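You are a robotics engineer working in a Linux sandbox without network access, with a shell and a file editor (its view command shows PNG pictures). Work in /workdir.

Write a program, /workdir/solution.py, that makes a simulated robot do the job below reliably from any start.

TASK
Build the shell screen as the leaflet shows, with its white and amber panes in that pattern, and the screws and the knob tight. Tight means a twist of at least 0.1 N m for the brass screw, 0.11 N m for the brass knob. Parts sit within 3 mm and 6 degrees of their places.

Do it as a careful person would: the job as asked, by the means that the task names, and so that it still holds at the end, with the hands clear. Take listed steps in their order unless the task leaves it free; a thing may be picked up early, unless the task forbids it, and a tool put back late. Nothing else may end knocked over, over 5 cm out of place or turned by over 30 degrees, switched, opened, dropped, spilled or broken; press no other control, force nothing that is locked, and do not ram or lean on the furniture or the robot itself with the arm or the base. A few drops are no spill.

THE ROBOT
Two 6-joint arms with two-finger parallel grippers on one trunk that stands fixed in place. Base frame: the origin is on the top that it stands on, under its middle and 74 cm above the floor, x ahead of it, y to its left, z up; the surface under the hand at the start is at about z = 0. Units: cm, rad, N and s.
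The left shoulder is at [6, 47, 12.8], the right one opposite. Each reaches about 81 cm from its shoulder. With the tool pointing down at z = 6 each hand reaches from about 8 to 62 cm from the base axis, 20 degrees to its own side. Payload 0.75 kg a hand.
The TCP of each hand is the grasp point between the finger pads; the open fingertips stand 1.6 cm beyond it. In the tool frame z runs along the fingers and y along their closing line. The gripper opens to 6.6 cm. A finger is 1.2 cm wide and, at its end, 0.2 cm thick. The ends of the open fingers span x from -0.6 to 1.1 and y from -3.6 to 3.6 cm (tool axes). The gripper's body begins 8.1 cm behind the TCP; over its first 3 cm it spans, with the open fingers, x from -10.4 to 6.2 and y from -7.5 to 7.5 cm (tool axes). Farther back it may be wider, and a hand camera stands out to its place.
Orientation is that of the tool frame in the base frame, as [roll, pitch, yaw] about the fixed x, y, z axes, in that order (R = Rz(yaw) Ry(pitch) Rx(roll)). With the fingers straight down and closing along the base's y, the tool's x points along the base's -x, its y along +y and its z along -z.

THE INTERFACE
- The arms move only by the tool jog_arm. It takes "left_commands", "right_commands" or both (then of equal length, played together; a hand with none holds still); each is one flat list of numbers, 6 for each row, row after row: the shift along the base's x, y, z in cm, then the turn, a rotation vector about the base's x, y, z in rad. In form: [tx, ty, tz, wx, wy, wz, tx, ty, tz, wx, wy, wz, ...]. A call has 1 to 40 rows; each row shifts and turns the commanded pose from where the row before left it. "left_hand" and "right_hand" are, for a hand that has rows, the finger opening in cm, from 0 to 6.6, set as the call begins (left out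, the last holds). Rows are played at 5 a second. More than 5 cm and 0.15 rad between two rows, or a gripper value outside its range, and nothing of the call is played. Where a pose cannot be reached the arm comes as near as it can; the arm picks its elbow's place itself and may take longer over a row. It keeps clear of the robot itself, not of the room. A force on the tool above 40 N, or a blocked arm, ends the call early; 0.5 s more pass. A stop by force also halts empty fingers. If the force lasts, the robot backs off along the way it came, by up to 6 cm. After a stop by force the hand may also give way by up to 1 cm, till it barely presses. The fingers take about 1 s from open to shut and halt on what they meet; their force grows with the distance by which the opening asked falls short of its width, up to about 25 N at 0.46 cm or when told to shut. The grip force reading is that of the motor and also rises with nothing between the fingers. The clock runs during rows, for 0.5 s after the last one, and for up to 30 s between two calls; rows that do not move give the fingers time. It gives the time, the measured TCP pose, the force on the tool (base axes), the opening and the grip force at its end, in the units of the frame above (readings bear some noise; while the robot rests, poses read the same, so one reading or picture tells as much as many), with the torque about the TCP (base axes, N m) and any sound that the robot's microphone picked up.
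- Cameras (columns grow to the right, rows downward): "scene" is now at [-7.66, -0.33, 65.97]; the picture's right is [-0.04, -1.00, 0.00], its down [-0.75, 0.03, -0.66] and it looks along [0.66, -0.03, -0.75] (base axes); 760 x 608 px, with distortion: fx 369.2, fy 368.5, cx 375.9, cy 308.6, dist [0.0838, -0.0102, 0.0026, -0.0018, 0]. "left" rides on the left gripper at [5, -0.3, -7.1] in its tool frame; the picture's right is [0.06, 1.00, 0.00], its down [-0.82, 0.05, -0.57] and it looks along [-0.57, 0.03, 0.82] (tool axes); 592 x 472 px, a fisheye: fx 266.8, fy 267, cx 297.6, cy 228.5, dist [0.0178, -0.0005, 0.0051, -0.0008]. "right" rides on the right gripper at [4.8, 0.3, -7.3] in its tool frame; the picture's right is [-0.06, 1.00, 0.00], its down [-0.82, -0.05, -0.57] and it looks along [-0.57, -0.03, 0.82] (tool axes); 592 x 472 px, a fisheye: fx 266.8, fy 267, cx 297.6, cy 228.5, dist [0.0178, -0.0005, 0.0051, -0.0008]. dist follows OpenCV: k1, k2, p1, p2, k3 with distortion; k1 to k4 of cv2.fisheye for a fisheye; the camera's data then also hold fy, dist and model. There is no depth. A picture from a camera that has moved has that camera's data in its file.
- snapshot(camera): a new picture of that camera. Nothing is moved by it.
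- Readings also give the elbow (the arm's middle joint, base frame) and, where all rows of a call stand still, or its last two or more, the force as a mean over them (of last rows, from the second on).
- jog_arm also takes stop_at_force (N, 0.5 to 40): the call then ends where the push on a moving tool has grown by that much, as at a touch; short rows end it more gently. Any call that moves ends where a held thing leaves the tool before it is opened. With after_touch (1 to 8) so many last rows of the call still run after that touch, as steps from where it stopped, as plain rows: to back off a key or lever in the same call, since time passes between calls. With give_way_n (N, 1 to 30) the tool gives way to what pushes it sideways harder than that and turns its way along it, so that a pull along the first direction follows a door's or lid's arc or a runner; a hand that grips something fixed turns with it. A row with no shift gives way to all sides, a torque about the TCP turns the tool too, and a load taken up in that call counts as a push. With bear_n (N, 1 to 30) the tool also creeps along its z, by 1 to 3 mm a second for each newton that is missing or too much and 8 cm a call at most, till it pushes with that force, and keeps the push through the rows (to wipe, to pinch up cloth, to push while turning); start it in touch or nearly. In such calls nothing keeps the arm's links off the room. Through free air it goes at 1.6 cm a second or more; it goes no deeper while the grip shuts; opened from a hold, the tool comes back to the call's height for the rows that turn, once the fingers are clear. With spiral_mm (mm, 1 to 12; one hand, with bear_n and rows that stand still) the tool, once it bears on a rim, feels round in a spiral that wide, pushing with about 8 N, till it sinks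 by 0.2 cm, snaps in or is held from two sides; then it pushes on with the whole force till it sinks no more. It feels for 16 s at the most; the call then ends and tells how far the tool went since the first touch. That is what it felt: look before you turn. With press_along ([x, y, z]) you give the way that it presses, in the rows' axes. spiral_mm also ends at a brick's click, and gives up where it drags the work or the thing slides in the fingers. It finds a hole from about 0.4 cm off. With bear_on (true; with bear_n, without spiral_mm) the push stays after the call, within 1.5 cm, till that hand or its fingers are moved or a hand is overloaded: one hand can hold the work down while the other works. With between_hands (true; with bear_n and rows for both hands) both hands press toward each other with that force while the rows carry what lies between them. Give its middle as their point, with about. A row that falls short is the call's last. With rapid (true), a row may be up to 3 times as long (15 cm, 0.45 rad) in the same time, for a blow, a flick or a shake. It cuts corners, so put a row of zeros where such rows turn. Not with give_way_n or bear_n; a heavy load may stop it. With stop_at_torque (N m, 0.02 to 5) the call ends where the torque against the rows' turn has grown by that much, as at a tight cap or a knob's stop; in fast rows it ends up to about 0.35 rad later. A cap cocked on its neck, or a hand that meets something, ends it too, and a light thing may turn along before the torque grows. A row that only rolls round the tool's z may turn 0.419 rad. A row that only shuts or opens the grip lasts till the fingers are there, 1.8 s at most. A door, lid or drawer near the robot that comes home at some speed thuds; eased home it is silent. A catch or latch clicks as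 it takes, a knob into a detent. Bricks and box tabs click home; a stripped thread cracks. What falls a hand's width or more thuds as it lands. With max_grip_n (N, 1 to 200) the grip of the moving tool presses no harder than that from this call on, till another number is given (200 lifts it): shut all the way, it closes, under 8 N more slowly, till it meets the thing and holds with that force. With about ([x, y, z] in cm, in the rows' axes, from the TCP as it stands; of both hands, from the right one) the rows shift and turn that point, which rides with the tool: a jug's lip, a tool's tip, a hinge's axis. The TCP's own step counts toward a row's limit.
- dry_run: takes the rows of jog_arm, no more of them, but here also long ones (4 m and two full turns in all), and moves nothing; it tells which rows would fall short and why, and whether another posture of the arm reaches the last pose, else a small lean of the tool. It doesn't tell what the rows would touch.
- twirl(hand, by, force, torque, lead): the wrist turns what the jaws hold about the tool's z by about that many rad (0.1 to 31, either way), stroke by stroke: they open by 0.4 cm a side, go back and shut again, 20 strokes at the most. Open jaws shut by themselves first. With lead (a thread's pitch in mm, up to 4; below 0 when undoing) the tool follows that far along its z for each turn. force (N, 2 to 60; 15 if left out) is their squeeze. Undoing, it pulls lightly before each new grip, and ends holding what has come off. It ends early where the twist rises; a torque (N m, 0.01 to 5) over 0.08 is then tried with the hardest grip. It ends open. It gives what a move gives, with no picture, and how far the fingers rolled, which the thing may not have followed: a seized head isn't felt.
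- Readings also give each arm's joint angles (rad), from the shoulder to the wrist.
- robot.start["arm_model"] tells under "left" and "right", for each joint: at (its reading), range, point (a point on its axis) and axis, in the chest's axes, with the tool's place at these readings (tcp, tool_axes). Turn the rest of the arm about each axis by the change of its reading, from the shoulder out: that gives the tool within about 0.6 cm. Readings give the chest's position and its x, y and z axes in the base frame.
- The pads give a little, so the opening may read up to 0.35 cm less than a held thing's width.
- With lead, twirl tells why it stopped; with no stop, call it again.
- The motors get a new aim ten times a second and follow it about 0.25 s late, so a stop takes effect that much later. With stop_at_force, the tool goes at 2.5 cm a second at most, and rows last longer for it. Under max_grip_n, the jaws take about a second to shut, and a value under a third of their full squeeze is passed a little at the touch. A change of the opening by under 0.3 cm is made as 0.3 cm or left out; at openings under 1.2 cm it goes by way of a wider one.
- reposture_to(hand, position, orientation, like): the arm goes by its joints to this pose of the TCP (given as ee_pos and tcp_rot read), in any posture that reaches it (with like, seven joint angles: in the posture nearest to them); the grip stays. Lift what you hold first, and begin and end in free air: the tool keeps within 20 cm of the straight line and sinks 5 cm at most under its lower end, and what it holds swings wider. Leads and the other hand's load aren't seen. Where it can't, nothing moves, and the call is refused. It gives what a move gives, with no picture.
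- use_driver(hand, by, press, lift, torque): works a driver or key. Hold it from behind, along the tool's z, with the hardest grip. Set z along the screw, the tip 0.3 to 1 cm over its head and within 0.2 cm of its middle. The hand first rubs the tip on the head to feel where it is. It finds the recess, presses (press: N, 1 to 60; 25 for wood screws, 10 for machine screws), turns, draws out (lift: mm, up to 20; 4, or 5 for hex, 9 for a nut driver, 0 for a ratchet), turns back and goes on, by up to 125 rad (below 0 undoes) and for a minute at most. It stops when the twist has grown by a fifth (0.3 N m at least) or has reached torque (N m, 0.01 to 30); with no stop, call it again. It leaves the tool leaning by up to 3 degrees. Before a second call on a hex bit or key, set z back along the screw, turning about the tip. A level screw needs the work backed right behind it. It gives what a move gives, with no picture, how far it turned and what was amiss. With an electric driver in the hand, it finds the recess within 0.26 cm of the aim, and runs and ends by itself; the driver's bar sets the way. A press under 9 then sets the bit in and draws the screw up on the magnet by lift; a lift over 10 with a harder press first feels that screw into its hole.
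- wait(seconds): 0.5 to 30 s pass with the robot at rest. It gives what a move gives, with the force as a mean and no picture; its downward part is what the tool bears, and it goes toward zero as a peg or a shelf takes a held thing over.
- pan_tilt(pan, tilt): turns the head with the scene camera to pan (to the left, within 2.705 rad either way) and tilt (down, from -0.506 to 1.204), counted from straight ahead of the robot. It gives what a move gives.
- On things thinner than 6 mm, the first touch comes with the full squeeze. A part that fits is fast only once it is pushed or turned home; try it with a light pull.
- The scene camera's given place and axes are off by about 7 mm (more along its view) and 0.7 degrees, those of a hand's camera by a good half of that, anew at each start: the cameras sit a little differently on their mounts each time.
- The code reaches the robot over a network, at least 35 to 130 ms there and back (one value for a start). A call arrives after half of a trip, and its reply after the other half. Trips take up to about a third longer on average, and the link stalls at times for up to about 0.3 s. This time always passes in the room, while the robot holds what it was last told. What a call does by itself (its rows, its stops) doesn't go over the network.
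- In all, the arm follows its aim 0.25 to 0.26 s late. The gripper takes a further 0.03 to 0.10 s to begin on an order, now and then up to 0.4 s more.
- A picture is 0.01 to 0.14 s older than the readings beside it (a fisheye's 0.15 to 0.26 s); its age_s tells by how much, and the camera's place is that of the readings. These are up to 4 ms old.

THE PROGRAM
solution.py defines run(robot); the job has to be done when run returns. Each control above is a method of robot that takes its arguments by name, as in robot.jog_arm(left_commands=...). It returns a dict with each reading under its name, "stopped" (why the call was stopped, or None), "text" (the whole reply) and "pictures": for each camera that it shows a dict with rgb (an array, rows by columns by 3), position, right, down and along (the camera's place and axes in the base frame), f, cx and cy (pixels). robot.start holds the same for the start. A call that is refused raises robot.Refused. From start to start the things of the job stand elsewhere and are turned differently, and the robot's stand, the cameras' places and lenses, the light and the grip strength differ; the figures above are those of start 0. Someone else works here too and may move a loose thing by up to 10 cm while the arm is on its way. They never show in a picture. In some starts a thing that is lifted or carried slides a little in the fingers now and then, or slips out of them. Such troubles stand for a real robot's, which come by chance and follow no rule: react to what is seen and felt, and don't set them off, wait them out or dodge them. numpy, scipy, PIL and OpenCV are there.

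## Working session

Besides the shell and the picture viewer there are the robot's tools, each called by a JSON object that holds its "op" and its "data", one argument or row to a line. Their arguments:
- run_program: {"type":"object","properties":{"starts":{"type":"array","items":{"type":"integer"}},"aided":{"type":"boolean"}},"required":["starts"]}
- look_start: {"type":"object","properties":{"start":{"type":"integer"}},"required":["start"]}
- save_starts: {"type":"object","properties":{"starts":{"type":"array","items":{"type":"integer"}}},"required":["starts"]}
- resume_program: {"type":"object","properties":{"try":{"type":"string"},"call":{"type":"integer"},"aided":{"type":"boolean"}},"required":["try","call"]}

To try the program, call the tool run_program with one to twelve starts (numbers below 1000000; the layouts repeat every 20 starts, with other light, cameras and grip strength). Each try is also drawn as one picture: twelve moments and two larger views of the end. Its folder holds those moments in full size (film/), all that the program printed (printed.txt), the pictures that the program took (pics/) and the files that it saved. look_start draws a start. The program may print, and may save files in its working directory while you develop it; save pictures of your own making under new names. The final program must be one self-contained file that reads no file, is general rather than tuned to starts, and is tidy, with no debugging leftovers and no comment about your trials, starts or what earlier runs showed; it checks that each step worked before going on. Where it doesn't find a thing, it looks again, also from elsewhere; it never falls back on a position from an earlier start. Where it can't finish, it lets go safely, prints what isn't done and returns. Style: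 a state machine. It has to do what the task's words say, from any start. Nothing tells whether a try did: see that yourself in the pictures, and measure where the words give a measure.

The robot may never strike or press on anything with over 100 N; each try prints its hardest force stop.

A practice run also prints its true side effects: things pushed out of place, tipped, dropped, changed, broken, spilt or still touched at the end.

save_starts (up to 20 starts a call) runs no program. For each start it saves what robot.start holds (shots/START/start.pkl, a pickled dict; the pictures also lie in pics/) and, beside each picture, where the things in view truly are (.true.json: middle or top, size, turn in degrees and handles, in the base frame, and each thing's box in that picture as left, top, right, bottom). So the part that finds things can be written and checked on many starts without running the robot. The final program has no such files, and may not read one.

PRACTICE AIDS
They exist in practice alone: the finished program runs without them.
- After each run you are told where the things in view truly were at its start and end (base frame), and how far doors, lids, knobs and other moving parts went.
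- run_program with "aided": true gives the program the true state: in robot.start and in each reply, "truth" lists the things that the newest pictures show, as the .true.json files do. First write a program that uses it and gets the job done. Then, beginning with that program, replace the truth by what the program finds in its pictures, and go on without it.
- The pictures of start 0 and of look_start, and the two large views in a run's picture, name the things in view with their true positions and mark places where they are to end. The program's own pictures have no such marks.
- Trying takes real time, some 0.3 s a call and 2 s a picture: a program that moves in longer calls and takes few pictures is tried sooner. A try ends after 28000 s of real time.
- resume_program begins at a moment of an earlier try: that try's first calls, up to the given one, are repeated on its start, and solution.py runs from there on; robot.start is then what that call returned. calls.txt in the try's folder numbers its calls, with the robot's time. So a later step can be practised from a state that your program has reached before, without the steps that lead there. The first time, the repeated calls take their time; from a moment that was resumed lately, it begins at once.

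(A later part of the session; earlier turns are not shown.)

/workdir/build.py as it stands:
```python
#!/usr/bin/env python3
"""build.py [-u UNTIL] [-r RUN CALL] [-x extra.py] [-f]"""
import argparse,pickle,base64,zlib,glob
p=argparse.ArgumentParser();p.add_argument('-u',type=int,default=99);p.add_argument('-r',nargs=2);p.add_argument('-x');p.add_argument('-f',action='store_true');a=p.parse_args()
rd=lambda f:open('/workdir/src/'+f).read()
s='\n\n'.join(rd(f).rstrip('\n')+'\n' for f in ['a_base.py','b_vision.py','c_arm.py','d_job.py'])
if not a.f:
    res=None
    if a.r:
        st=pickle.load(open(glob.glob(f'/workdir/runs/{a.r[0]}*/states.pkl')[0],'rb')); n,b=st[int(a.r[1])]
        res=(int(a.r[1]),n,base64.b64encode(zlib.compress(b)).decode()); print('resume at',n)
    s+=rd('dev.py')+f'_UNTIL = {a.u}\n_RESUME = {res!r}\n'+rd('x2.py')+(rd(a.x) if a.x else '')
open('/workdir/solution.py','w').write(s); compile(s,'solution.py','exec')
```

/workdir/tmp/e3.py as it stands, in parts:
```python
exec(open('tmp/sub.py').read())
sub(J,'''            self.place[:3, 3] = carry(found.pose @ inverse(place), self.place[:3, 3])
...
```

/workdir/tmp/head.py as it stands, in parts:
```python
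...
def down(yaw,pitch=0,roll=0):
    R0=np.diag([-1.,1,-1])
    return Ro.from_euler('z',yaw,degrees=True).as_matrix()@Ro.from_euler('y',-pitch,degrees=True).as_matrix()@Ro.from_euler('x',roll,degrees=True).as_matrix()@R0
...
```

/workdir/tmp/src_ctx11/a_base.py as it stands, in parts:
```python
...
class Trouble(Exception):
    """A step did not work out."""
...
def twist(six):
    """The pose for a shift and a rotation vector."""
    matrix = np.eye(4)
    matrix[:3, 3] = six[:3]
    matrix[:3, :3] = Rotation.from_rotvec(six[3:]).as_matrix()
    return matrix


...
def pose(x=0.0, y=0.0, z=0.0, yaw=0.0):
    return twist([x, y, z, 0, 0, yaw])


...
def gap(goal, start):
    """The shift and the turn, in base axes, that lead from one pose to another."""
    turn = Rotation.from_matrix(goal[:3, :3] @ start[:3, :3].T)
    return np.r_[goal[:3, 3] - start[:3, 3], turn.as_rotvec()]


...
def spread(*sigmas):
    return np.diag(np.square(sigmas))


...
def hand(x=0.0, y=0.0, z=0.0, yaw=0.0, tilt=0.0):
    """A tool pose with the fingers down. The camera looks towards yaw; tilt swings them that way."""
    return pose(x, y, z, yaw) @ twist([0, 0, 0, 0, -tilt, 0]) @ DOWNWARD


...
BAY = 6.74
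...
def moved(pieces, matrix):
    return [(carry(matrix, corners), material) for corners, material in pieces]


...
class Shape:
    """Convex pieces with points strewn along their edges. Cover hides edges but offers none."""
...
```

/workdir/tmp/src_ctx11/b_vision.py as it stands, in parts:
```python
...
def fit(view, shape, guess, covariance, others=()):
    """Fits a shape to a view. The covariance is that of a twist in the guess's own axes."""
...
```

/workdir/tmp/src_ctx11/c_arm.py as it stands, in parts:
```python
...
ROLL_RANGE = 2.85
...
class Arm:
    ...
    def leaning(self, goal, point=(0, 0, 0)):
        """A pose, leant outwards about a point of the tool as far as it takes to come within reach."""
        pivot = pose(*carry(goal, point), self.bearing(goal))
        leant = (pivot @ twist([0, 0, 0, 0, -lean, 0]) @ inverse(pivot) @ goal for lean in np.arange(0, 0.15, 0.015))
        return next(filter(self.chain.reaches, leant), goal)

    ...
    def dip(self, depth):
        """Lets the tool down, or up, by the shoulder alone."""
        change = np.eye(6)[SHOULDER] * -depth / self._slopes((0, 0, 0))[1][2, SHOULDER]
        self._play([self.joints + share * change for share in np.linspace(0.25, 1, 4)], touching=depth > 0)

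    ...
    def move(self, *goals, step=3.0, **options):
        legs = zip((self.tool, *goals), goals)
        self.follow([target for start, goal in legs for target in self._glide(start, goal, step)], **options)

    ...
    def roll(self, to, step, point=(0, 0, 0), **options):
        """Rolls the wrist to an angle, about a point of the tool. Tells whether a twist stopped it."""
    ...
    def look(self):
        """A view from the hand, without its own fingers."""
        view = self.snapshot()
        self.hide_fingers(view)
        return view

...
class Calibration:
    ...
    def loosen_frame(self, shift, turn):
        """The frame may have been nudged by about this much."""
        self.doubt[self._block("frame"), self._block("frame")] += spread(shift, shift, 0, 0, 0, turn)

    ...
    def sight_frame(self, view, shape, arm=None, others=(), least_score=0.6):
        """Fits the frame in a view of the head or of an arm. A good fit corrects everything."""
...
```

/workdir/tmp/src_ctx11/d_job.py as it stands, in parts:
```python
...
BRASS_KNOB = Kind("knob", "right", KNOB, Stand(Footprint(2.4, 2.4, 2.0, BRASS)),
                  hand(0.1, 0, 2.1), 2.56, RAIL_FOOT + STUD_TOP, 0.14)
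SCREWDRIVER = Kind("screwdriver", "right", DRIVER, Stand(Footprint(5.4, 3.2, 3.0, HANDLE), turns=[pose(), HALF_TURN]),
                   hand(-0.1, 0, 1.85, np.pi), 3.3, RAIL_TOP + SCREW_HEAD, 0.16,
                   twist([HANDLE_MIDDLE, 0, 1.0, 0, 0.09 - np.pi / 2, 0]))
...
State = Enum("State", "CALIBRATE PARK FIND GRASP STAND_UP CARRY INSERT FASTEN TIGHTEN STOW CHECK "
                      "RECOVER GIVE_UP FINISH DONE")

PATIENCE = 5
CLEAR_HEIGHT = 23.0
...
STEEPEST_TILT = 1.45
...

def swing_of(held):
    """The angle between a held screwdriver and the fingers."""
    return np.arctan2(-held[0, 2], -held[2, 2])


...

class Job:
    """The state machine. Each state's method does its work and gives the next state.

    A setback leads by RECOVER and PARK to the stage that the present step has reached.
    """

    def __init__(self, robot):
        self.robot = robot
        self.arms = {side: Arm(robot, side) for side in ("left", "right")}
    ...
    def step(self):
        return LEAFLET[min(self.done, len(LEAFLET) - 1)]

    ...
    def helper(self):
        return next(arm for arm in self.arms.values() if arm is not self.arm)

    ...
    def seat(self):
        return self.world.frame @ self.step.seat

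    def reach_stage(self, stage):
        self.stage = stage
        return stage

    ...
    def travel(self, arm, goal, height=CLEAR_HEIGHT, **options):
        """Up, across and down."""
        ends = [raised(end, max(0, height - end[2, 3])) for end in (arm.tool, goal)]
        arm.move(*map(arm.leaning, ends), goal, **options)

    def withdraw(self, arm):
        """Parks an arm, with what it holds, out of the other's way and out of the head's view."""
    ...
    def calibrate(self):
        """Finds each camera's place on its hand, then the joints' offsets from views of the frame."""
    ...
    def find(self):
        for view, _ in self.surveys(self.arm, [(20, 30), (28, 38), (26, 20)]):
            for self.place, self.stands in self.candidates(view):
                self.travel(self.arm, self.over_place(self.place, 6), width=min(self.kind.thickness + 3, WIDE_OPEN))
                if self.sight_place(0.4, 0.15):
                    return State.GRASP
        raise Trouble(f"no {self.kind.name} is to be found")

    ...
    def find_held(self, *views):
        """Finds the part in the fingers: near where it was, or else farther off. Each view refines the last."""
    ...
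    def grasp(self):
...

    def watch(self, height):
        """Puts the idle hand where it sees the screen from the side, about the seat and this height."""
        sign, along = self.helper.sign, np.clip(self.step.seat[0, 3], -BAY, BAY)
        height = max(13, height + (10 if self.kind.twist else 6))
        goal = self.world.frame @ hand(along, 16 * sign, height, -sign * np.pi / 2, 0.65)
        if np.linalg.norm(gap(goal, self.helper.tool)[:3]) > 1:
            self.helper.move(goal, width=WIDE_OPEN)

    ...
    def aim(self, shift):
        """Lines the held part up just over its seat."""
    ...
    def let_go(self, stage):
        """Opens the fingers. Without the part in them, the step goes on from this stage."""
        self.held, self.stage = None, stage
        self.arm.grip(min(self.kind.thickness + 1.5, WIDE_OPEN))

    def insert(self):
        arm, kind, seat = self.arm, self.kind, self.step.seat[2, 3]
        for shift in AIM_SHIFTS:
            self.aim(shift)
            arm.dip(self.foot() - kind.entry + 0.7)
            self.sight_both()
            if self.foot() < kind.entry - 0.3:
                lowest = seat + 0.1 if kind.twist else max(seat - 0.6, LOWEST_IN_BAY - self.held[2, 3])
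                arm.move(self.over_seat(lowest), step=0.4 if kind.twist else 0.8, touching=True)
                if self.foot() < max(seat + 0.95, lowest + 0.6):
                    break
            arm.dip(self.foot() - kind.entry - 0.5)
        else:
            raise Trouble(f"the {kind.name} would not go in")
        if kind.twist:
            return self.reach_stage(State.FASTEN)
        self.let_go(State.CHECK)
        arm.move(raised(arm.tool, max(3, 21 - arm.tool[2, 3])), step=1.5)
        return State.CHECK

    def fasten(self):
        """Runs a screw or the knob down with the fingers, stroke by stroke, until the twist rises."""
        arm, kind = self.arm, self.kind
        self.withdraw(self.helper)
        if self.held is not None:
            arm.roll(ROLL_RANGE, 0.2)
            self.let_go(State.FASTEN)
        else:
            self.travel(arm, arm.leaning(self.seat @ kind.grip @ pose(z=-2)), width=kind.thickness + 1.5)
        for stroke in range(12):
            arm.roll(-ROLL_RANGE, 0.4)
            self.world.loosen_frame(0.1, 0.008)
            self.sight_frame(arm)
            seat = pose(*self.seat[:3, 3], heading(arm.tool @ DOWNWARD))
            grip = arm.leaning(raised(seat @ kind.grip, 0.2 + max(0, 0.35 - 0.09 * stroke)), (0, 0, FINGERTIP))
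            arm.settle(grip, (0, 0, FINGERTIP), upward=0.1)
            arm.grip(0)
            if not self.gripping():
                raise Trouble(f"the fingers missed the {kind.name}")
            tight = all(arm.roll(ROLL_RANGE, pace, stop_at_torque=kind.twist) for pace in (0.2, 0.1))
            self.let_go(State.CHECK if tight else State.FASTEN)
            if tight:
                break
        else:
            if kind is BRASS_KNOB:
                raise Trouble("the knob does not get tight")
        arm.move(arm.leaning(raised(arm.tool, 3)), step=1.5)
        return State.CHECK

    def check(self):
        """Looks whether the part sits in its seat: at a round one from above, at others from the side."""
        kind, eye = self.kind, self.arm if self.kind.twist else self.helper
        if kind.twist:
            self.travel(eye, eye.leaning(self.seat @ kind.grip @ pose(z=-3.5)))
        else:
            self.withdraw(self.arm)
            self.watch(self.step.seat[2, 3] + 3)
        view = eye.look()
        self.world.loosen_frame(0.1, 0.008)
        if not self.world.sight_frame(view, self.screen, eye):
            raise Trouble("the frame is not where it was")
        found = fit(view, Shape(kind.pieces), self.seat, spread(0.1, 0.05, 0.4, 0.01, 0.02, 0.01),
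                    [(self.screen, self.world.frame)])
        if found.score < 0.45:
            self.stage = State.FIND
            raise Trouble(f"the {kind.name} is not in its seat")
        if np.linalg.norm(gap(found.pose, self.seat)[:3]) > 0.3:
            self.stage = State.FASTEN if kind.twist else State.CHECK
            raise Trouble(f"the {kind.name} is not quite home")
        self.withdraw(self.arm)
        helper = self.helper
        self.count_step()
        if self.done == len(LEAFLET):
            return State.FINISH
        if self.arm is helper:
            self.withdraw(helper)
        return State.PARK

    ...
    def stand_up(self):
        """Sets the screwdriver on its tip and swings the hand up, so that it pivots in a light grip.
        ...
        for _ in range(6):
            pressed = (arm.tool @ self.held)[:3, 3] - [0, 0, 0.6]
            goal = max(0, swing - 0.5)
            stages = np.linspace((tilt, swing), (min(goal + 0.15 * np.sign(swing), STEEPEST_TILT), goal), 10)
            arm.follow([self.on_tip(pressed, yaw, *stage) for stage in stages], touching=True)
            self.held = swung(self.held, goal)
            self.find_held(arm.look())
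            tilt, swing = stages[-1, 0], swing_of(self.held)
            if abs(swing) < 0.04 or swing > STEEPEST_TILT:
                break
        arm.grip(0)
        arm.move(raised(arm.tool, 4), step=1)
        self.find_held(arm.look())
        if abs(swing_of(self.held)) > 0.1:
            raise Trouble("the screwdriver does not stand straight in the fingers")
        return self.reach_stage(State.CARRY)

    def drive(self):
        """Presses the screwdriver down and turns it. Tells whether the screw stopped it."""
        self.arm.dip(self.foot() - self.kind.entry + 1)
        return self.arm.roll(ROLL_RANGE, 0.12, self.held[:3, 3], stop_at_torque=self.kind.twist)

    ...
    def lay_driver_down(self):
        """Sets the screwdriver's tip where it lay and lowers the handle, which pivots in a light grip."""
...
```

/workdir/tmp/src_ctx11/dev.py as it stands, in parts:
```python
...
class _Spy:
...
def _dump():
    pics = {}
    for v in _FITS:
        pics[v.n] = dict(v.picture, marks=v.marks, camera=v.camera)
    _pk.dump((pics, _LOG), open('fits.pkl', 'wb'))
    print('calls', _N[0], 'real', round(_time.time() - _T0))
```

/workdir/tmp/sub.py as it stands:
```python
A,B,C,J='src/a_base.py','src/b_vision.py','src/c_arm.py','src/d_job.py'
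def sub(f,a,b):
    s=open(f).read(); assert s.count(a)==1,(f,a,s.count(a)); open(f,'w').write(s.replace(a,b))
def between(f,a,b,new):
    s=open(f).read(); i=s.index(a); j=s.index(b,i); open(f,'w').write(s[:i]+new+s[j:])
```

View /workdir/tmp/a.png

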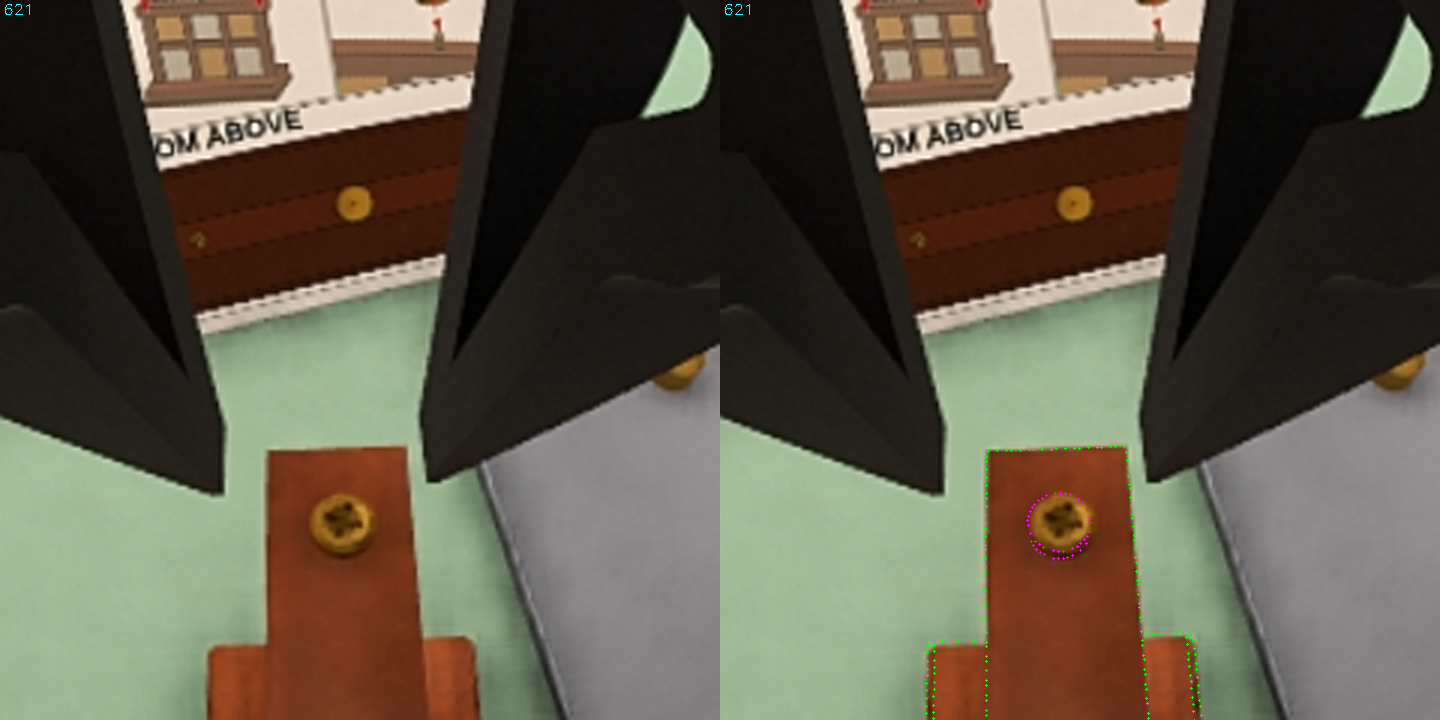

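```bash
cd /workdir; cat > tmp/e20.py <<'EOF'
exec(open('tmp/sub.py').read())
# driver grip
sub(J,'hand(-0.1, 0, 1.85, np.pi), 3.3,','hand(-1.1, 0, 1.9, np.pi), 3.3,')
between(J,'def swing_of(held):','class Job:','''def slant_of(held):
    """The angle between a held screwdriver and the fingers."""
    return np.arccos(min(-held[2, 2], 1))


def swing_of(held):
    """The part of that angle that comes of pivoting between the pads."""
    return np.arctan2(-held[0, 2], -held[2, 2])


def swung(held, swing):
    """A held screwdriver's pose once it has pivoted to this angle and leans towards neither pad."""
    turn = Rotation.from_euler("yxy", [-swing_of(held), -np.arcsin(held[1, 2]), swing])
    return pose(z=0.2) @ twist([0, 0, 0, *turn.as_rotvec()]) @ pose(z=-0.2) @ held


''')
sub(J,'PATIENCE = 5','PATIENCE = 6')
sub(J,'''    def watch(self, height):
        """Puts the idle hand where it sees the screen from the side, about the seat and this height."""
        sign, along = self.helper.sign, np.clip(self.step.seat[0, 3], -BAY, BAY)
''','''    def watch(self, height, aside=0):
        """Puts the idle hand where it sees the screen from the side, about the seat and this height."""
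        sign, along = self.helper.sign, np.clip(self.step.seat[0, 3], -BAY, BAY) + aside
''')
sub(J,'''            tight = all(arm.roll(ROLL_RANGE, pace, stop_at_torque=kind.twist) for pace in (0.2, 0.1))
            self.let_go(State.CHECK if tight else State.FASTEN)
            if tight:
                break
''','''            if kind is BRASS_KNOB:
                arm.dip(0.6)
            tight = all(arm.roll(ROLL_RANGE, pace, stop_at_torque=kind.twist) for pace in (0.2, 0.1))
            self.let_go(State.CHECK if tight else State.FASTEN)
            if kind is BRASS_KNOB:
                arm.dip(-0.4)
            if tight:
                break
''')
sub(J,'''        """Runs a screw or the knob down with the fingers, stroke by stroke, until the twist rises."""
''','''        """Runs a screw or the knob down with the fingers, stroke by stroke, until the twist rises.

        The hand bears down on the knob, so that the frame does not turn along.
        """
''')
between(J,'    def check(self):','        self.withdraw(self.arm)\n        helper = self.helper','''    def inspect(self, aside):
        """Fits the part in its seat: a round one from above, others from the side."""
        kind, eye = self.kind, self.arm if self.kind.twist else self.helper
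        if kind.twist:
            self.travel(eye, eye.leaning(self.seat @ pose(yaw=aside) @ kind.grip @ pose(z=-3.5)))
        else:
            self.withdraw(self.arm)
            self.watch(max(corners[:, 2].max() for corners, _ in moved(kind.pieces, self.step.seat)), 4 * aside)
        view = eye.look()
        self.world.loosen_frame(0.1, 0.008)
        if not self.world.sight_frame(view, self.screen, eye):
            raise Trouble("the frame is not where it was")
        return fit(view, Shape(kind.pieces), self.seat, spread(0.1, 0.05, 0.4, 0.01, 0.02, 0.01),
                   [(self.screen, self.world.frame)])

    def check(self):
        """Makes sure, from up to three sides, that the part is in its seat and all the way down."""
        kind, seen = self.kind, False
        for found in map(self.inspect, (0, 1, -1)):
            if found.score > (0.38 if kind.twist else 0.53):
                seen = True
                if gap(found.pose, self.seat)[2] < 0.3:
                    break
        else:
            self.stage = (State.FASTEN if kind.twist else State.CHECK) if seen else State.FIND
            raise Trouble(f"the {kind.name} is not {'quite home' if seen else 'in its seat'}")
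''')
sub(J,'''            if abs(swing) < 0.04 or swing > STEEPEST_TILT:
''','''            if slant_of(self.held) < 0.04 or swing > STEEPEST_TILT:
''')
sub(J,'''        if abs(swing_of(self.held)) > 0.1:
            raise Trouble("the screwdriver does not stand straight in the fingers")
        return self.reach_stage(State.CARRY)
''','''        self.check_straight(0.08)
        return self.reach_stage(State.CARRY)

    def check_straight(self, slant):
        if slant_of(self.held) > slant:
            self.stage = State.STAND_UP
            raise Trouble("the screwdriver does not stand straight in the fingers")
''')
sub(J,'''            self.aim(shift)
            tight = self.drive() and self.drive()
            self.arm.dip(-1)
            if tight:
                break
''','''            self.aim(shift)
            self.check_straight(0.11)
            tight = self.drive() and self.drive()
            self.arm.dip(-1)
            if tight:
                break
''')
EOF
python3 tmp/e20.py
cat > src/x7.py <<'EOF'
# stand-up test on a bare frame: calibrate, then driver only
def run(robot):
    robot = _Spy(robot)
    try:
        job = Job(robot)
        job.calibrate()
        job.done = 14
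        for rep in range(2):
            job.find(); job.grasp(); job.stand_up()
            arm = job.arm
            job.travel(arm, hand(22, -25, 26, 2.9), 26)
            job.find_held(arm.look())
            job.travel(arm, hand(12, -20, 26, 0), 26)
            robot.wait(seconds=20)
            job.find_held(arm.look())
            job.lay_driver_down()
            job.withdraw(arm)
        # falling short
        arm.move(hand(30, -12, 26, 0))
        for rows in ([0, 3, 0, 0, 0, 0] * 6 + [0, 0, 0, 0, 0, 0.1] * 3, [0, 0, 0, 0, 0, 0] * 3, [0, -1, 0, 0, 0, 0] * 2, [0, -2, 0, 0, 0, 0] * 3):
            r = robot.jog_arm(right_commands=rows)
            print(r['text'])
    except Exception: _tb.print_exc(file=__import__('sys').stdout)
    _dump()
EOF
./build.py -x x7.py
```

```text
(no output)
```

{"op": "run_program", "data": {
  "starts": [3,7,1],
  "aided": true
}}

```text
start 3: the program ran to its end; ended at 132 s after 59 calls; force stops 0; side effects: screen driver is still touched; picture: runs/036_start3/film.png
truly, at the start (base frame, cm): screen frame middle [32.9, -2.7, 8.4], turned 91.0 degrees; white pane middle [22.3, 29.7, 3.4], turned -87.0 degrees; amber pane middle [34.2, 30.4, 3.4], turned -87.0 degrees; white pane middle [26.2, 29.9, 3.4], turned -87.0 degrees; amber pane middle [38.2, 30.6, 3.4], turned -87.0 degrees; white pane middle [30.2, 30.1, 3.4], turned -87.0 degrees; amber pane middle [42.2, 30.8, 3.4], turned -87.0 degrees; grooved post middle [26.9, 18.9, 8.3], turned -87.0 degrees; grooved post middle [38.9, 19.6, 8.3], turned -87.0 degrees; cross bar middle [34.6, -29.5, 1.2], turned -90.0 degrees; cross bar middle [29.8, -29.2, 1.2], turned -99.0 degrees; cross bar middle [25.0, -28.8, 1.2], turned -92.0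 degrees; top rail middle [33.1, -22.6, 1.9], turned -4.0 degrees; brass screw middle [41.6, -36.2, 1.4], turned -94.0 degrees; brass screw middle [41.4, -39.7, 1.4], turned -94.0 degrees; brass knob middle [41.6, -30.0, 1.8], turned -94.0 degrees
truly, at the end (base frame, cm): screen frame middle [32.9, -2.7, 8.4], turned 91.0 degrees; white pane middle [22.3, 29.7, 3.4], turned -87.0 degrees; amber pane middle [34.2, 30.4, 3.4], turned -87.0 degrees; white pane middle [26.2, 29.9, 3.4], turned -87.0 degrees; amber pane middle [38.2, 30.6, 3.4], turned -87.0 degrees; white pane middle [30.2, 30.1, 3.4], turned -87.0 degrees; amber pane middle [42.2, 30.8, 3.4], turned -87.0 degrees; grooved post middle [26.9, 18.9, 8.3], turned -87.0 degrees; grooved post middle [38.9, 19.6, 8.3], turned -87.0 degrees; cross bar middle [34.6, -29.5, 1.2], turned -90.0 degrees; cross bar middle [29.8, -29.2, 1.2], turned -99.0 degrees; cross bar middle [25.0, -28.8, 1.2], turned -92.0 degrees; top rail middle [33.1, -22.6, 1.9], turned -4.0 degrees; brass screw middle [41.6, -36.2, 1.4], turned -94.0 degrees; brass screw middle [41.4, -39.7, 1.4], turned -94.0 degrees; brass knob middle [41.6, -30.0, 1.8], turned -94.0 degrees
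2 0.03 0.01|0.3 0.1 1.6]
   #56 fit DRIVER score 0.34 at (32.01,-35.57,-0.40|2.3,-5.3,-63.2) moved [2.46 0.34 0.49|3.1 -25.4 -2.1] sd [0.08 0.07 0.03|0.5 0.4 2.1]
   #56 fit DRIVER score 0.60 at (33.12,-36.95,0.33|4.3,-13.3,-63.8) moved [2.66 0.58 0.94|4.2 -22.0 -2.4] sd [0.02 0.03 0.01|0.3 0.1 1.6]
   #56 fit DRIVER score 0.59 at (32.88,-37.30,0.41|2.4,-14.2,-65.3) moved [1.50 0.15 0.43|1.5 -11.4 -4.4] sd [0.02 0.03 0.02|0.2 0.1 1.7]
   #56 fit DRIVER score 0.59 at (32.84,-37.30,0.38|1.6,-14.3,-62.5) moved [0.06 0.07 0.07|0.5 -0.0 -1.8] sd [0.02 0.02 0.02|0.2 0.1 1.7]
   #56 fit DRIVER score 0.56 at (32.89,-37.30,0.40|1.7,-14.4,-62.0) moved [-1.37 0.07 0.04|0.3 11.4 -1.4] sd [0.02 0.02 0.02|0.2 0.1 1.8]
   #56 fit DRIVER score 0.54 at (32.94,-37.32,-0.05|0.7,-16.8,-57.4) moved [-3.05 0.06 -0.11|0.9 20.5 3.0] sd [0.02 0.03 0.04|0.2 0.3 1.8]
   #56 fit DRIVER score 0.29 at (34.80,-38.89,1.60|6.1,-38.0,-57.1) moved [-1.74 0.87 -0.18|6.9 10.9 2.5] sd [0.07 0.04 0.01|0.4 0.5 3.2]
   #56 fit DRIVER score 0.22 at (34.77,-40.29,2.81|9.7,-46.8,-67.1) moved [-1.56 0.13 -0.28|2.7 13.0 -4.2] sd [0.08 0.04 0.02|0.4 0.7 3.1]
   #56 fit DRIVER score 0.18 at (35.25,-41.32,4.02|2.1,-61.0,-61.0) moved [-1.54 0.01 -0.69|-0.2 10.6 0.8] sd [0.13 0.04 0.01|0.4 0.9 3.3]
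   #56 fit DRIVER score 0.16 at (35.22,-41.32,7.18|17.6,-83.7,-76.1) moved [0.01 0.04 -0.01|0.4 -0.8 0.0] sd [0.09 0.03 0.02|0.4 0.7 3.3]
   #56 fit DRIVER score 0.14 at (35.12,-41.21,8.58|134.6,-84.2,167.4) moved [-0.06 0.02 -0.00|0.6 0.6 -2.2] sd [0.09 0.02 0.03|0.3 0.7 3.4]
   #56 find_held held (-3.56,-0.35,-6.58|4.9,-21.9,174.8) []
   #57 grip (0,) w 3.25 force 32.1
   #58 right -> (31.49,-35.09,11.39|-0.1,-8.9,121.2) err [-0.08 0.07 0.03|0.2 0.3 -0.2] F [2.5, 1.0, -1.7] w 3.25 
   #59 fit DRIVER score 0.58 at (33.04,-36.72,4.37|4.4,-12.9,-63.7) moved [-0.01 0.03 -0.01|0.2 0.0 0.3] sd [0.02 0.04 0.01|0.3 0.1 0.9]
   #59 find_held held (-3.55,-0.39,-6.59|5.0,-21.9,175.1) []
Traceback (most recent call last):
  File "solution.py", line 1663, in run
    job.find(); job.grasp(); job.stand_up()
                             ~~~~~~~~~~~~^^
  File "solution.py", line 1638, in g
    return f(job)
  File "solution.py", line 1429, in stand_up
    self.check_straight(0.08)
    ~~~~~~~~~~~~~~~~~~~^^^^^^
  File "solution.py", line 1435, in check_straight
    raise Trouble("the screwdriver does not stand straight in the fingers")
<run_path>.Trouble: the screwdriver does not stand straight in the fingers
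calls 59 real 155

start 7: the program ran to its end; ended at 112 s after 50 calls; force stops 0; side effects: screen driver is still touched; picture: runs/036_start7/film.png
truly, at the start (base frame, cm): screen frame middle [41.2, -2.1, 8.4], turned 105.0 degrees; white pane middle [23.8, 31.6, 3.4], turned -91.0 degrees; amber pane middle [35.8, 31.4, 3.4], turned -91.0 degrees; white pane middle [27.8, 31.5, 3.4], turned -91.0 degrees; amber pane middle [39.8, 31.4, 3.4], turned -91.0 degrees; white pane middle [31.8, 31.5, 3.4], turned -91.0 degrees; amber pane middle [43.8, 31.4, 3.4], turned -91.0 degrees; grooved post middle [27.7, 20.5, 8.3], turned -91.0 degrees; grooved post middle [39.7, 20.4, 8.3], turned -91.0 degrees; cross bar middle [35.2, -30.7, 1.2], turned -83.0 degrees; cross bar middle [30.4, -30.9, 1.2], turned -92.0 degrees; cross bar middle [25.6, -31.2, 1.2], turned -85.0 degrees; top rail middle [32.8, -24.0, 1.9], turned 3.0 degrees; brass screw middle [43.0, -36.5, 1.4], turned -87.0 degrees; brass screw middle [43.2, -40.0, 1.4], turned -87.0 degrees; brass knob middle [42.2, -30.3, 1.8], turned -87.0 degrees
truly, at the end (base frame, cm): screen frame middle [41.2, -2.1, 8.4], turned 105.0 degrees; white pane middle [23.8, 31.6, 3.4], turned -91.0 degrees; amber pane middle [35.8, 31.4, 3.4], turned -91.0 degrees; white pane middle [27.8, 31.5, 3.4], turned -91.0 degrees; amber pane middle [39.8, 31.4, 3.4], turned -91.0 degrees; white pane middle [31.8, 31.5, 3.4], turned -91.0 degrees; amber pane middle [43.8, 31.4, 3.4], turned -91.0 degrees; grooved post middle [27.7, 20.5, 8.3], turned -91.0 degrees; grooved post middle [39.7, 20.4, 8.3], turned -91.0 degrees; cross bar middle [35.2, -30.7, 1.2], turned -83.0 degrees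; cross bar middle [30.4, -30.9, 1.2], turned -92.0 degrees; cross bar middle [25.6, -31.2, 1.2], turned -85.0 degrees; top rail middle [32.9, -24.0, 1.9], turned 3.0 degrees; brass screw middle [43.0, -36.5, 1.4], turned -87.0 degrees; brass screw middle [43.2, -40.0, 1.4], turned -87.0 degrees; brass knob middle [42.2, -30.3, 1.8], turned -87.0 degrees
-32.95,11.85|-0.8,-55.7,115.8) err [-0.07 -0.01 -0.03|0.1 -0.0 0.6] F [2.5, -0.5, -1.8] w 3.23 
   #50 fit DRIVER score 0.53 at (30.16,-36.70,4.95|-0.8,-30.5,-63.8) moved [-0.01 0.00 0.00|0.0 0.1 0.1] sd [0.02 0.01 0.01|0.1 0.2 0.9]
   #50 fit DRIVER score 0.54 at (30.16,-36.70,4.95|-1.3,-30.5,-62.8) moved [-0.01 0.00 0.00|0.0 0.1 0.9] sd [0.02 0.01 0.01|0.1 0.2 1.6]
   #50 fit DRIVER score 0.24 at (25.19,-26.75,8.29|0.8,63.9,-61.4) moved [0.33 -0.29 0.47|-2.1 -3.4 0.0] sd [0.13 0.27 0.05|2.0 1.1 2.6]
   #50 fit DRIVER score 0.26 at (26.02,-26.44,8.32|7.8,63.7,-60.6) moved [-1.15 0.62 0.59|4.4 7.9 0.2] sd [0.11 0.26 0.04|2.0 0.9 2.5]
   #50 fit DRIVER score 0.22 at (26.05,-27.01,6.59|4.3,46.5,-62.6) moved [-1.04 0.38 0.06|2.7 2.1 0.1] sd [0.09 0.12 0.04|0.9 0.9 2.8]
   #50 fit DRIVER score 0.22 at (25.95,-27.80,5.91|0.2,37.6,-63.5) moved [-1.70 -0.06 0.17|-0.6 4.7 -0.3] sd [0.10 0.11 0.03|0.9 0.9 2.8]
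   #50 fit DRIVER score 0.14 at (27.26,-30.40,4.08|0.7,20.7,-62.5) moved [0.13 -0.03 -0.03|-0.5 -0.8 0.8] sd [0.09 0.03 0.07|0.5 1.1 3.1]
   #50 fit DRIVER score 0.41 at (28.27,-33.56,4.41|-2.9,-7.6,-63.3) moved [1.69 -0.51 0.96|-3.6 -17.7 -0.1] sd [0.10 0.03 0.02|0.4 0.8 2.6]
   #50 fit DRIVER score 0.46 at (28.60,-34.36,4.45|-4.3,-14.0,-60.9) moved [1.10 -0.55 0.72|-4.4 -12.6 2.3] sd [0.07 0.02 0.01|0.2 0.5 2.1]
   #50 fit DRIVER score 0.47 at (28.89,-34.61,4.47|-2.4,-16.5,-63.6) moved [-0.04 -0.38 0.54|-2.8 -3.7 0.1] sd [0.06 0.02 0.01|0.2 0.4 2.1]
   #50 fit DRIVER score 0.50 at (29.37,-35.21,4.57|-0.4,-21.2,-64.5) moved [-0.82 -0.20 0.43|-0.9 3.1 -0.6] sd [0.07 0.02 0.01|0.2 0.5 2.1]
   #50 fit DRIVER score 0.48 at (30.07,-36.52,4.91|-0.4,-29.8,-64.5) moved [-0.92 -0.14 0.09|-0.9 6.0 -0.5] sd [0.04 0.01 0.01|0.1 0.3 1.9]
   #50 fit DRIVER score 0.42 at (30.06,-36.58,4.95|-2.1,-31.2,-61.7) moved [-2.43 -0.15 0.37|-0.7 16.0 2.0] sd [0.04 0.02 0.01|0.2 0.3 2.4]
   #50 find_held held (-8.08,0.09,-0.43|-24.3,-86.0,-156.6) []
Traceback (most recent call last):
  File "solution.py", line 1663, in run
    job.find(); job.grasp(); job.stand_up()
                             ~~~~~~~~~~~~^^
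  File "solution.py", line 1638, in g
    return f(job)
  File "solution.py", line 1429, in stand_up
    self.check_straight(0.08)
    ~~~~~~~~~~~~~~~~~~~^^^^^^
  File "solution.py", line 1435, in check_straight
    raise Trouble("the screwdriver does not stand straight in the fingers")
<run_path>.Trouble: the screwdriver does not stand straight in the fingers
calls 50 real 119

start 1: the program ran to its end; ended at 131 s after 58 calls; force stops 0; side effects: screen driver is still touched; picture: runs/036_start1/film.png
truly, at the start (base frame, cm): screen frame middle [34.3, 2.0, 8.4], turned -22.0 degrees; white pane middle [23.6, 31.7, 3.4], turned -95.0 degrees; amber pane middle [35.6, 30.7, 3.4], turned -95.0 degrees; white pane middle [27.6, 31.4, 3.4], turned -95.0 degrees; amber pane middle [39.6, 30.4, 3.4], turned -95.0 degrees; white pane middle [31.6, 31.0, 3.4], turned -95.0 degrees; amber pane middle [43.6, 30.1, 3.4], turned -95.0 degrees; grooved post middle [26.7, 20.4, 8.3], turned -95.0 degrees; grooved post middle [38.7, 19.4, 8.3], turned -95.0 degrees; cross bar middle [35.7, -27.7, 1.2], turned -94.0 degrees; cross bar middle [31.0, -27.0, 1.2], turned -103.0 degrees; cross bar middle [26.2, -26.3, 1.2], turned -96.0 degrees; top rail middle [34.7, -20.6, 1.9], turned -8.0 degrees; brass screw middle [42.2, -34.9, 1.4], turned -98.0 degrees; brass screw middle [41.7, -38.3, 1.4], turned -98.0 degrees; brass knob middle [42.6, -28.7, 1.8], turned -98.0 degrees
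truly, at the end (base frame, cm): screen frame middle [34.3, 2.0, 8.4], turned -22.0 degrees; white pane middle [23.6, 31.7, 3.4], turned -95.0 degrees; amber pane middle [35.6, 30.7, 3.4], turned -95.0 degrees; white pane middle [27.6, 31.4, 3.4], turned -95.0 degrees; amber pane middle [39.6, 30.4, 3.4], turned -95.0 degrees; white pane middle [31.6, 31.0, 3.4], turned -95.0 degrees; amber pane middle [43.6, 30.1, 3.4], turned -95.0 degrees; grooved post middle [26.7, 20.4, 8.3], turned -95.0 degrees; grooved post middle [38.7, 19.4, 8.3], turned -95.0 degrees; cross bar middle [35.6, -27.8, 1.2], turned -94.0 degrees; cross bar middle [30.9, -27.1, 1.2], turned -103.0 degrees; cross bar middle [26.5, -26.5, 1.0], turned -109.0 degrees; top rail middle [34.6, -20.8, 1.9], turned -8.0 degrees; brass screw middle [42.1, -35.0, 1.4], turned -98.0 degrees; brass screw middle [41.6, -38.5, 1.4], turned -98.0 degrees; brass knob middle [42.5, -28.8, 1.8], turned -98.0 degrees
0.03 0.01|0.3 0.7 3.0]
   #55 fit DRIVER score 0.21 at (33.20,-35.55,0.75|-6.8,40.8,-64.2) moved [0.33 -0.03 -0.55|-0.9 5.1 -1.6] sd [0.75 0.40 0.13|2.7 5.1 2.4]
   #55 fit DRIVER score 0.27 at (34.73,-37.62,1.08|-1.1,20.0,-54.8) moved [0.94 0.08 0.79|-0.6 -4.7 5.3] sd [0.09 0.12 0.02|1.0 0.7 2.5]
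   #55 fit DRIVER score 0.30 at (34.47,-38.10,0.99|-6.8,17.1,-60.1) moved [-0.09 -0.52 0.56|-5.4 3.9 0.5] sd [0.06 0.09 0.02|0.8 0.5 2.3]
   #55 fit DRIVER score 0.67 at (37.14,-40.87,0.91|2.5,-16.5,-61.4) moved [2.29 0.29 0.64|2.7 -18.3 -0.9] sd [0.02 0.01 0.01|0.1 0.2 2.2]
   #55 fit DRIVER score 0.69 at (37.13,-40.86,0.90|1.9,-16.5,-59.6) moved [0.89 0.14 0.18|1.3 -6.9 0.7] sd [0.02 0.01 0.01|0.1 0.2 2.2]
   #55 fit DRIVER score 0.67 at (37.14,-40.87,0.91|2.1,-16.6,-60.2) moved [-0.54 0.01 0.01|0.2 4.5 0.1] sd [0.02 0.01 0.01|0.1 0.2 2.2]
   #55 fit DRIVER score 0.59 at (37.30,-41.08,0.85|2.2,-20.0,-59.5) moved [-1.80 -0.10 -0.06|-0.5 12.5 0.8] sd [0.03 0.01 0.02|0.2 0.5 2.6]
   #55 fit DRIVER score 0.59 at (37.49,-41.34,0.84|3.2,-23.8,-61.4) moved [-3.01 -0.22 0.08|-1.5 20.0 -0.8] sd [0.04 0.02 0.02|0.2 0.5 2.5]
   #55 fit DRIVER score 0.39 at (38.33,-41.86,1.01|7.2,-35.0,-60.7) moved [-3.78 0.09 0.05|1.8 20.3 -0.2] sd [0.09 0.03 0.02|0.3 1.0 3.0]
   #55 fit DRIVER score 0.10 at (39.61,-44.39,5.52|12.6,-67.2,-68.2) moved [0.10 0.04 -0.01|0.1 -0.8 0.2] sd [0.10 0.03 0.02|0.4 0.8 3.9]
   #55 fit DRIVER score 0.17 at (39.22,-45.08,5.64|31.6,-66.9,-92.4) moved [-1.11 -0.80 -0.32|-5.1 7.3 -8.2] sd [0.08 0.04 0.02|0.4 0.6 3.3]
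   #55 find_held held (-5.32,-0.06,-5.23|4.9,-41.1,173.5) []
   #56 grip (0,) w 3.1 force 31.6
   #57 right -> (35.68,-38.88,11.86|-0.3,-24.6,125.6) err [-0.00 -0.11 -0.05|0.1 0.3 -0.1] F [1.0, 0.4, -1.6] w 3.1 
   #58 fit DRIVER score 0.68 at (37.27,-40.99,4.87|2.2,-16.4,-59.7) moved [-0.01 -0.00 -0.00|0.0 0.0 -0.1] sd [0.02 0.01 0.01|0.1 0.2 1.0]
   #58 find_held held (-5.32,-0.06,-5.24|5.0,-41.1,173.4) []
Traceback (most recent call last):
  File "solution.py", line 1663, in run
    job.find(); job.grasp(); job.stand_up()
                             ~~~~~~~~~~~~^^
  File "solution.py", line 1638, in g
    return f(job)
  File "solution.py", line 1429, in stand_up
    self.check_straight(0.08)
    ~~~~~~~~~~~~~~~~~~~^^^^^^
  File "solution.py", line 1435, in check_straight
    raise Trouble("the screwdriver does not stand straight in the fingers")
<run_path>.Trouble: the screwdriver does not stand straight in the fingers
calls 58 real 149
```

```bash
cd /workdir; for s in 3 7 1; do echo START $s; awk '/GRASP step 14/,0' runs/036_start$s/printed.txt | grep -E "find_held|grip|right ->" | cut -c1-160; done; python3 tmp/fv.py 036_start7 42 44 47 50 -c 4 -z 1 -g 1.5 --crop 100,60,492,472 --raw
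```

```text
START 3
   #32 right -> (25.44,-36.56,4.98|0.0,-0.0,175.8) err [0.24 0.11 -0.03|0.2 -0.6 -0.4] F [-0.7, -0.4, -1.8] w 5.29 
   #34 right -> (25.40,-36.59,2.79|0.0,-0.0,175.8) err [0.12 0.14 0.13|0.1 -0.6 0.1] F [0.2, -0.4, 2.0] w 5.29 
   #35 right -> (25.40,-36.59,1.99|0.0,-0.0,175.8) err [0.12 0.06 -0.10|-0.0 -0.2 0.0] F [-0.2, -0.4, 1.7] w 5.29 
   #36 right -> (25.40,-36.59,1.99|0.0,-0.0,175.8) err [0.06 0.05 -0.09|-0.0 -0.1 -0.2] F [-0.2, -0.5, -1.7] w 5.29 
   #37 grip (0,) w 3.25 force 32.9
   #38 right -> (25.43,-36.51,5.90|0.0,0.1,175.6) err [-0.23 -0.16 -0.26|-0.3 0.4 0.3] F [-0.5, 0.3, -3.8] w 3.25 
   #39 find_held held (-8.05,0.43,-1.09|-11.2,-81.5,-172.3) []
   #40 right -> (26.49,-29.67,13.00|0.0,-0.0,121.3) err [-0.09 -0.13 -0.06|0.4 0.1 0.1] F [-1.5, -2.6, -3.9] w 3.25 
   #41 find_held held (-8.07,0.43,-1.04|-11.9,-81.6,-171.7) []
   #42 right -> (26.36,-29.62,9.55|-0.0,-81.8,121.3) err [-0.03 -0.11 -0.14|-0.1 -0.5 0.4] F [-4.2, 0.2, -1.0] w 3.25 
   #43 grip (0, 12) w 3.28 force 14.0
   #44 right -> (26.36,-29.62,8.15|-0.0,-81.8,121.3) err [0.06 -0.01 0.27|-0.0 0.2 0.0] F [-4.7, 0.3, 10.5] w 3.28 T
   #45 right -> (26.57,-30.92,7.85|0.0,-61.7,121.3) err [0.09 0.04 0.38|0.6 0.3 -0.3] F [4.1, -3.7, 7.7] w 3.28 T
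   #46 find_held held (-6.61,0.03,-4.44|-1.6,-53.6,-179.0) []
   #47 right -> (26.57,-30.69,7.79|0.0,-33.6,121.3) err [0.14 0.13 0.25|0.6 -0.3 -0.0] F [2.6, 0.2, 1.6] w 3.28 T
   #48 find_held held (-4.46,-0.26,-6.23|1.4,-30.2,-177.6) []
   #49 right -> (27.36,-30.62,7.55|0.0,-10.0,121.3) err [-0.03 -0.00 0.11|0.4 -0.1 -0.1] F [-1.9, -0.3, -4.3] w 3.28 T
   #50 find_held held (-2.91,-0.15,-6.96|2.9,-16.2,178.5) []
   #51 right -> (28.65,-31.85,7.26|0.0,-8.6,121.3) err [-0.02 0.10 0.35|0.6 -0.5 -0.1] F [0.9, 1.1, 2.0] w 3.28 T
   #52 find_held held (-3.05,-0.05,-6.95|2.2,-17.6,178.5) []
   #53 right -> (30.06,-33.30,7.30|0.0,-8.6,121.3) err [-0.08 0.06 0.17|0.4 -0.1 -0.2] F [0.5, 1.1, -1.4] w 3.28 T
   #54 find_held held (-3.35,-0.03,-6.78|2.0,-20.1,178.1) []
   #55 right -> (31.52,-35.10,7.27|0.0,-8.6,121.3) err [-0.02 -0.08 0.08|0.1 0.1 0.1] F [-4.4, -1.2, -4.9] w 3.28 T
   #56 find_held held (-3.56,-0.35,-6.58|4.9,-21.9,174.8) []
   #57 grip (0,) w 3.25 force 32.1
   #58 right -> (31.49,-35.09,11.39|-0.1,-8.9,121.2) err [-0.08 0.07 0.03|0.2 0.3 -0.2] F [2.5, 1.0, -1.7] w 3.25 
   #59 find_held held (-3.55,-0.39,-6.59|5.0,-21.9,175.1) []
START 7
   #33 right -> (26.40,-39.01,5.01|0.0,-0.0,-177.8) err [0.16 0.04 -0.09|0.1 -0.7 -0.1] F [0.2, -0.8, -0.6] w 5.28 
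   #35 right -> (26.41,-39.03,2.87|-0.0,-0.0,-177.7) err [0.18 0.12 -0.06|0.2 -0.4 0.2] F [3.1, 2.0, -1.6] w 5.28 
   #36 right -> (26.41,-39.03,2.07|-0.0,-0.0,-177.7) err [-0.07 -0.09 0.00|-0.0 -0.1 -0.1] F [-5.3, -1.0, -1.9] w 5.28 
   #37 right -> (26.41,-39.03,2.07|-0.0,-0.0,-177.7) err [-0.02 -0.07 0.00|-0.0 -0.1 -0.1] F [-1.6, -0.6, 0.1] w 5.28 
   #38 grip (0,) w 3.23 force 32.6
   #39 right -> (26.45,-39.05,6.10|0.0,0.1,-177.8) err [-0.17 -0.09 -0.07|-0.2 0.2 0.2] F [-1.0, -1.2, -2.0] w 3.23 
   #40 find_held held (-8.11,-0.04,-0.91|-8.5,-83.7,-171.6) []
   #41 right -> (27.51,-31.99,13.00|0.0,-0.0,115.0) err [-0.09 0.00 -0.18|0.3 0.1 0.0] F [-0.5, -0.3, -4.4] w 3.23 
   #42 find_held held (-7.64,-0.03,-2.10|-0.2,-75.9,-179.2) []
   #43 right -> (27.63,-32.13,9.32|0.0,-75.9,115.0) err [0.12 -0.09 -0.26|-0.2 -0.4 0.3] F [-1.4, 0.5, -0.9] w 3.23 
   #44 grip (0, 12) w 3.27 force 14.2
   #45 right -> (27.63,-32.13,7.92|0.0,-75.9,115.0) err [0.21 0.20 0.62|0.9 -0.3 -0.1] F [-1.1, 2.4, 13.8] w 3.27 T
   #46 right -> (28.45,-32.82,7.93|-0.0,-55.9,115.0) err [0.08 -0.14 -0.10|-0.0 -0.3 0.1] F [-2.5, 0.9, -2.5] w 3.27 T
   #47 find_held held (-8.08,0.09,-0.43|-12.4,-86.4,-168.7) []
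   #48 grip (0,) w 3.23 force 31.8
   #49 right -> (28.55,-32.95,11.85|-0.8,-55.7,115.8) err [-0.07 -0.01 -0.03|0.1 -0.0 0.6] F [2.5, -0.5, -1.8] w 3.23 
   #50 find_held held (-8.08,0.09,-0.43|-24.3,-86.0,-156.6) []
START 1
   #32 right -> (26.18,-34.17,5.06|0.0,-0.0,170.5) err [0.16 0.07 -0.02|0.1 -0.6 -0.2] F [-3.1, -2.9, -1.5] w 5.29 
   #34 right -> (26.13,-34.21,2.83|0.0,-0.0,170.6) err [0.14 0.06 -0.00|0.2 -0.5 0.3] F [0.2, 0.6, -0.3] w 5.29 
   #35 right -> (26.13,-34.21,2.03|0.0,-0.0,170.6) err [0.09 0.04 -0.03|-0.1 -0.0 -0.0] F [0.0, 0.3, -2.5] w 5.29 
   #36 grip (0,) w 3.28 force 32.9
   #37 right -> (26.22,-34.19,6.01|0.1,0.1,170.7) err [-0.11 -0.03 -0.09|-0.2 0.4 -0.4] F [2.6, 1.2, -2.7] w 3.28 
   #38 find_held held (-8.02,0.32,-1.04|-7.8,-83.0,-175.0) [([29.0, -34.8, 5.9], -12.0, 1)]
   #39 right -> (27.22,-27.39,13.00|0.0,-0.0,125.3) err [-0.17 -0.04 -0.05|0.0 0.2 0.2] F [-3.7, -2.0, -4.3] w 3.28 
   #40 find_held held (-7.97,0.30,-1.20|-5.8,-81.4,-176.8) [([28.5, -30.2, 12.9], -57.0, 1)]
   #41 right -> (27.17,-27.43,9.46|0.0,-81.5,125.3) err [0.03 -0.15 -0.19|-0.3 -0.4 0.2] F [-2.8, -0.4, -0.6] w 3.24 
   #42 grip (0, 12) w 3.24 force 14.0
   #43 right -> (27.17,-27.43,8.06|0.0,-81.5,125.3) err [0.02 0.02 0.20|0.2 0.1 0.2] F [-2.3, -0.3, 3.9] w 3.24 T
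   #44 right -> (27.56,-28.56,7.67|0.0,-61.4,125.3) err [0.11 0.14 0.54|0.5 -0.3 -0.0] F [-0.8, 0.1, 8.7] w 3.2 T
   #45 find_held held (-6.84,-0.03,-3.81|-0.6,-58.1,-179.6) [([27.6, -28.7, 5.2], -39.0, 86)]
   #46 right -> (28.08,-28.80,7.68|0.0,-38.0,125.3) err [0.12 0.08 0.13|0.2 -0.2 0.1] F [-0.6, 0.6, -0.5] w 3.17 T
   #47 find_held held (-5.72,-0.10,-4.96|3.5,-45.3,176.1) [([28.6, -29.6, 5.2], -49.0, 77)]
   #48 right -> (29.49,-30.20,7.41|0.0,-25.4,125.3) err [0.05 0.02 -0.00|0.1 -0.1 0.2] F [-0.4, 0.3, -2.8] w 3.17 T
   #49 find_held held (-5.54,0.04,-5.02|3.8,-43.7,174.1) [([30.2, -31.5, 5.2], -54.0, 66)]
   #50 right -> (31.48,-32.84,7.44|0.0,-23.7,125.3) err [0.00 -0.14 0.00|0.0 0.1 -0.2] F [-3.8, -0.6, -3.2] w 3.17 T
   #51 find_held held (-5.60,0.05,-4.96|4.8,-44.3,172.5) [([32.2, -34.3, 5.4], -55.0, 64)]
   #52 right -> (33.54,-35.92,7.59|-0.0,-24.5,125.3) err [0.00 -0.10 0.06|-0.1 0.0 0.2] F [-1.8, 0.5, -1.8] w 3.17 T
   #53 find_held held (-5.62,0.05,-4.95|5.1,-44.5,172.2) []
   #54 right -> (35.60,-38.89,7.78|0.0,-24.7,125.3) err [-0.06 0.04 0.07|-0.0 0.1 0.2] F [-6.6, 1.4, -4.5] w 3.17 T
   #55 find_held held (-5.32,-0.06,-5.23|4.9,-41.1,173.5) []
   #56 grip (0,) w 3.1 force 31.6
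   #57 right -> (35.68,-38.88,11.86|-0.3,-24.6,125.6) err [-0.00 -0.11 -0.05|0.1 0.3 -0.1] F [1.0, 0.4, -1.6] w 3.1 
   #58 find_held held (-5.32,-0.06,-5.24|5.0,-41.1,173.4) []Traceback (most recent call last):
  File "/workdir/tmp/fv.py", line 8, in <module>
    q=pics[n]; im=cv2.imdecode(q["rgb"],1).copy(); h,w=im.shape[:2]; fish=q['model']=='fisheye'
      ~~~~^^^
KeyError: 44
```

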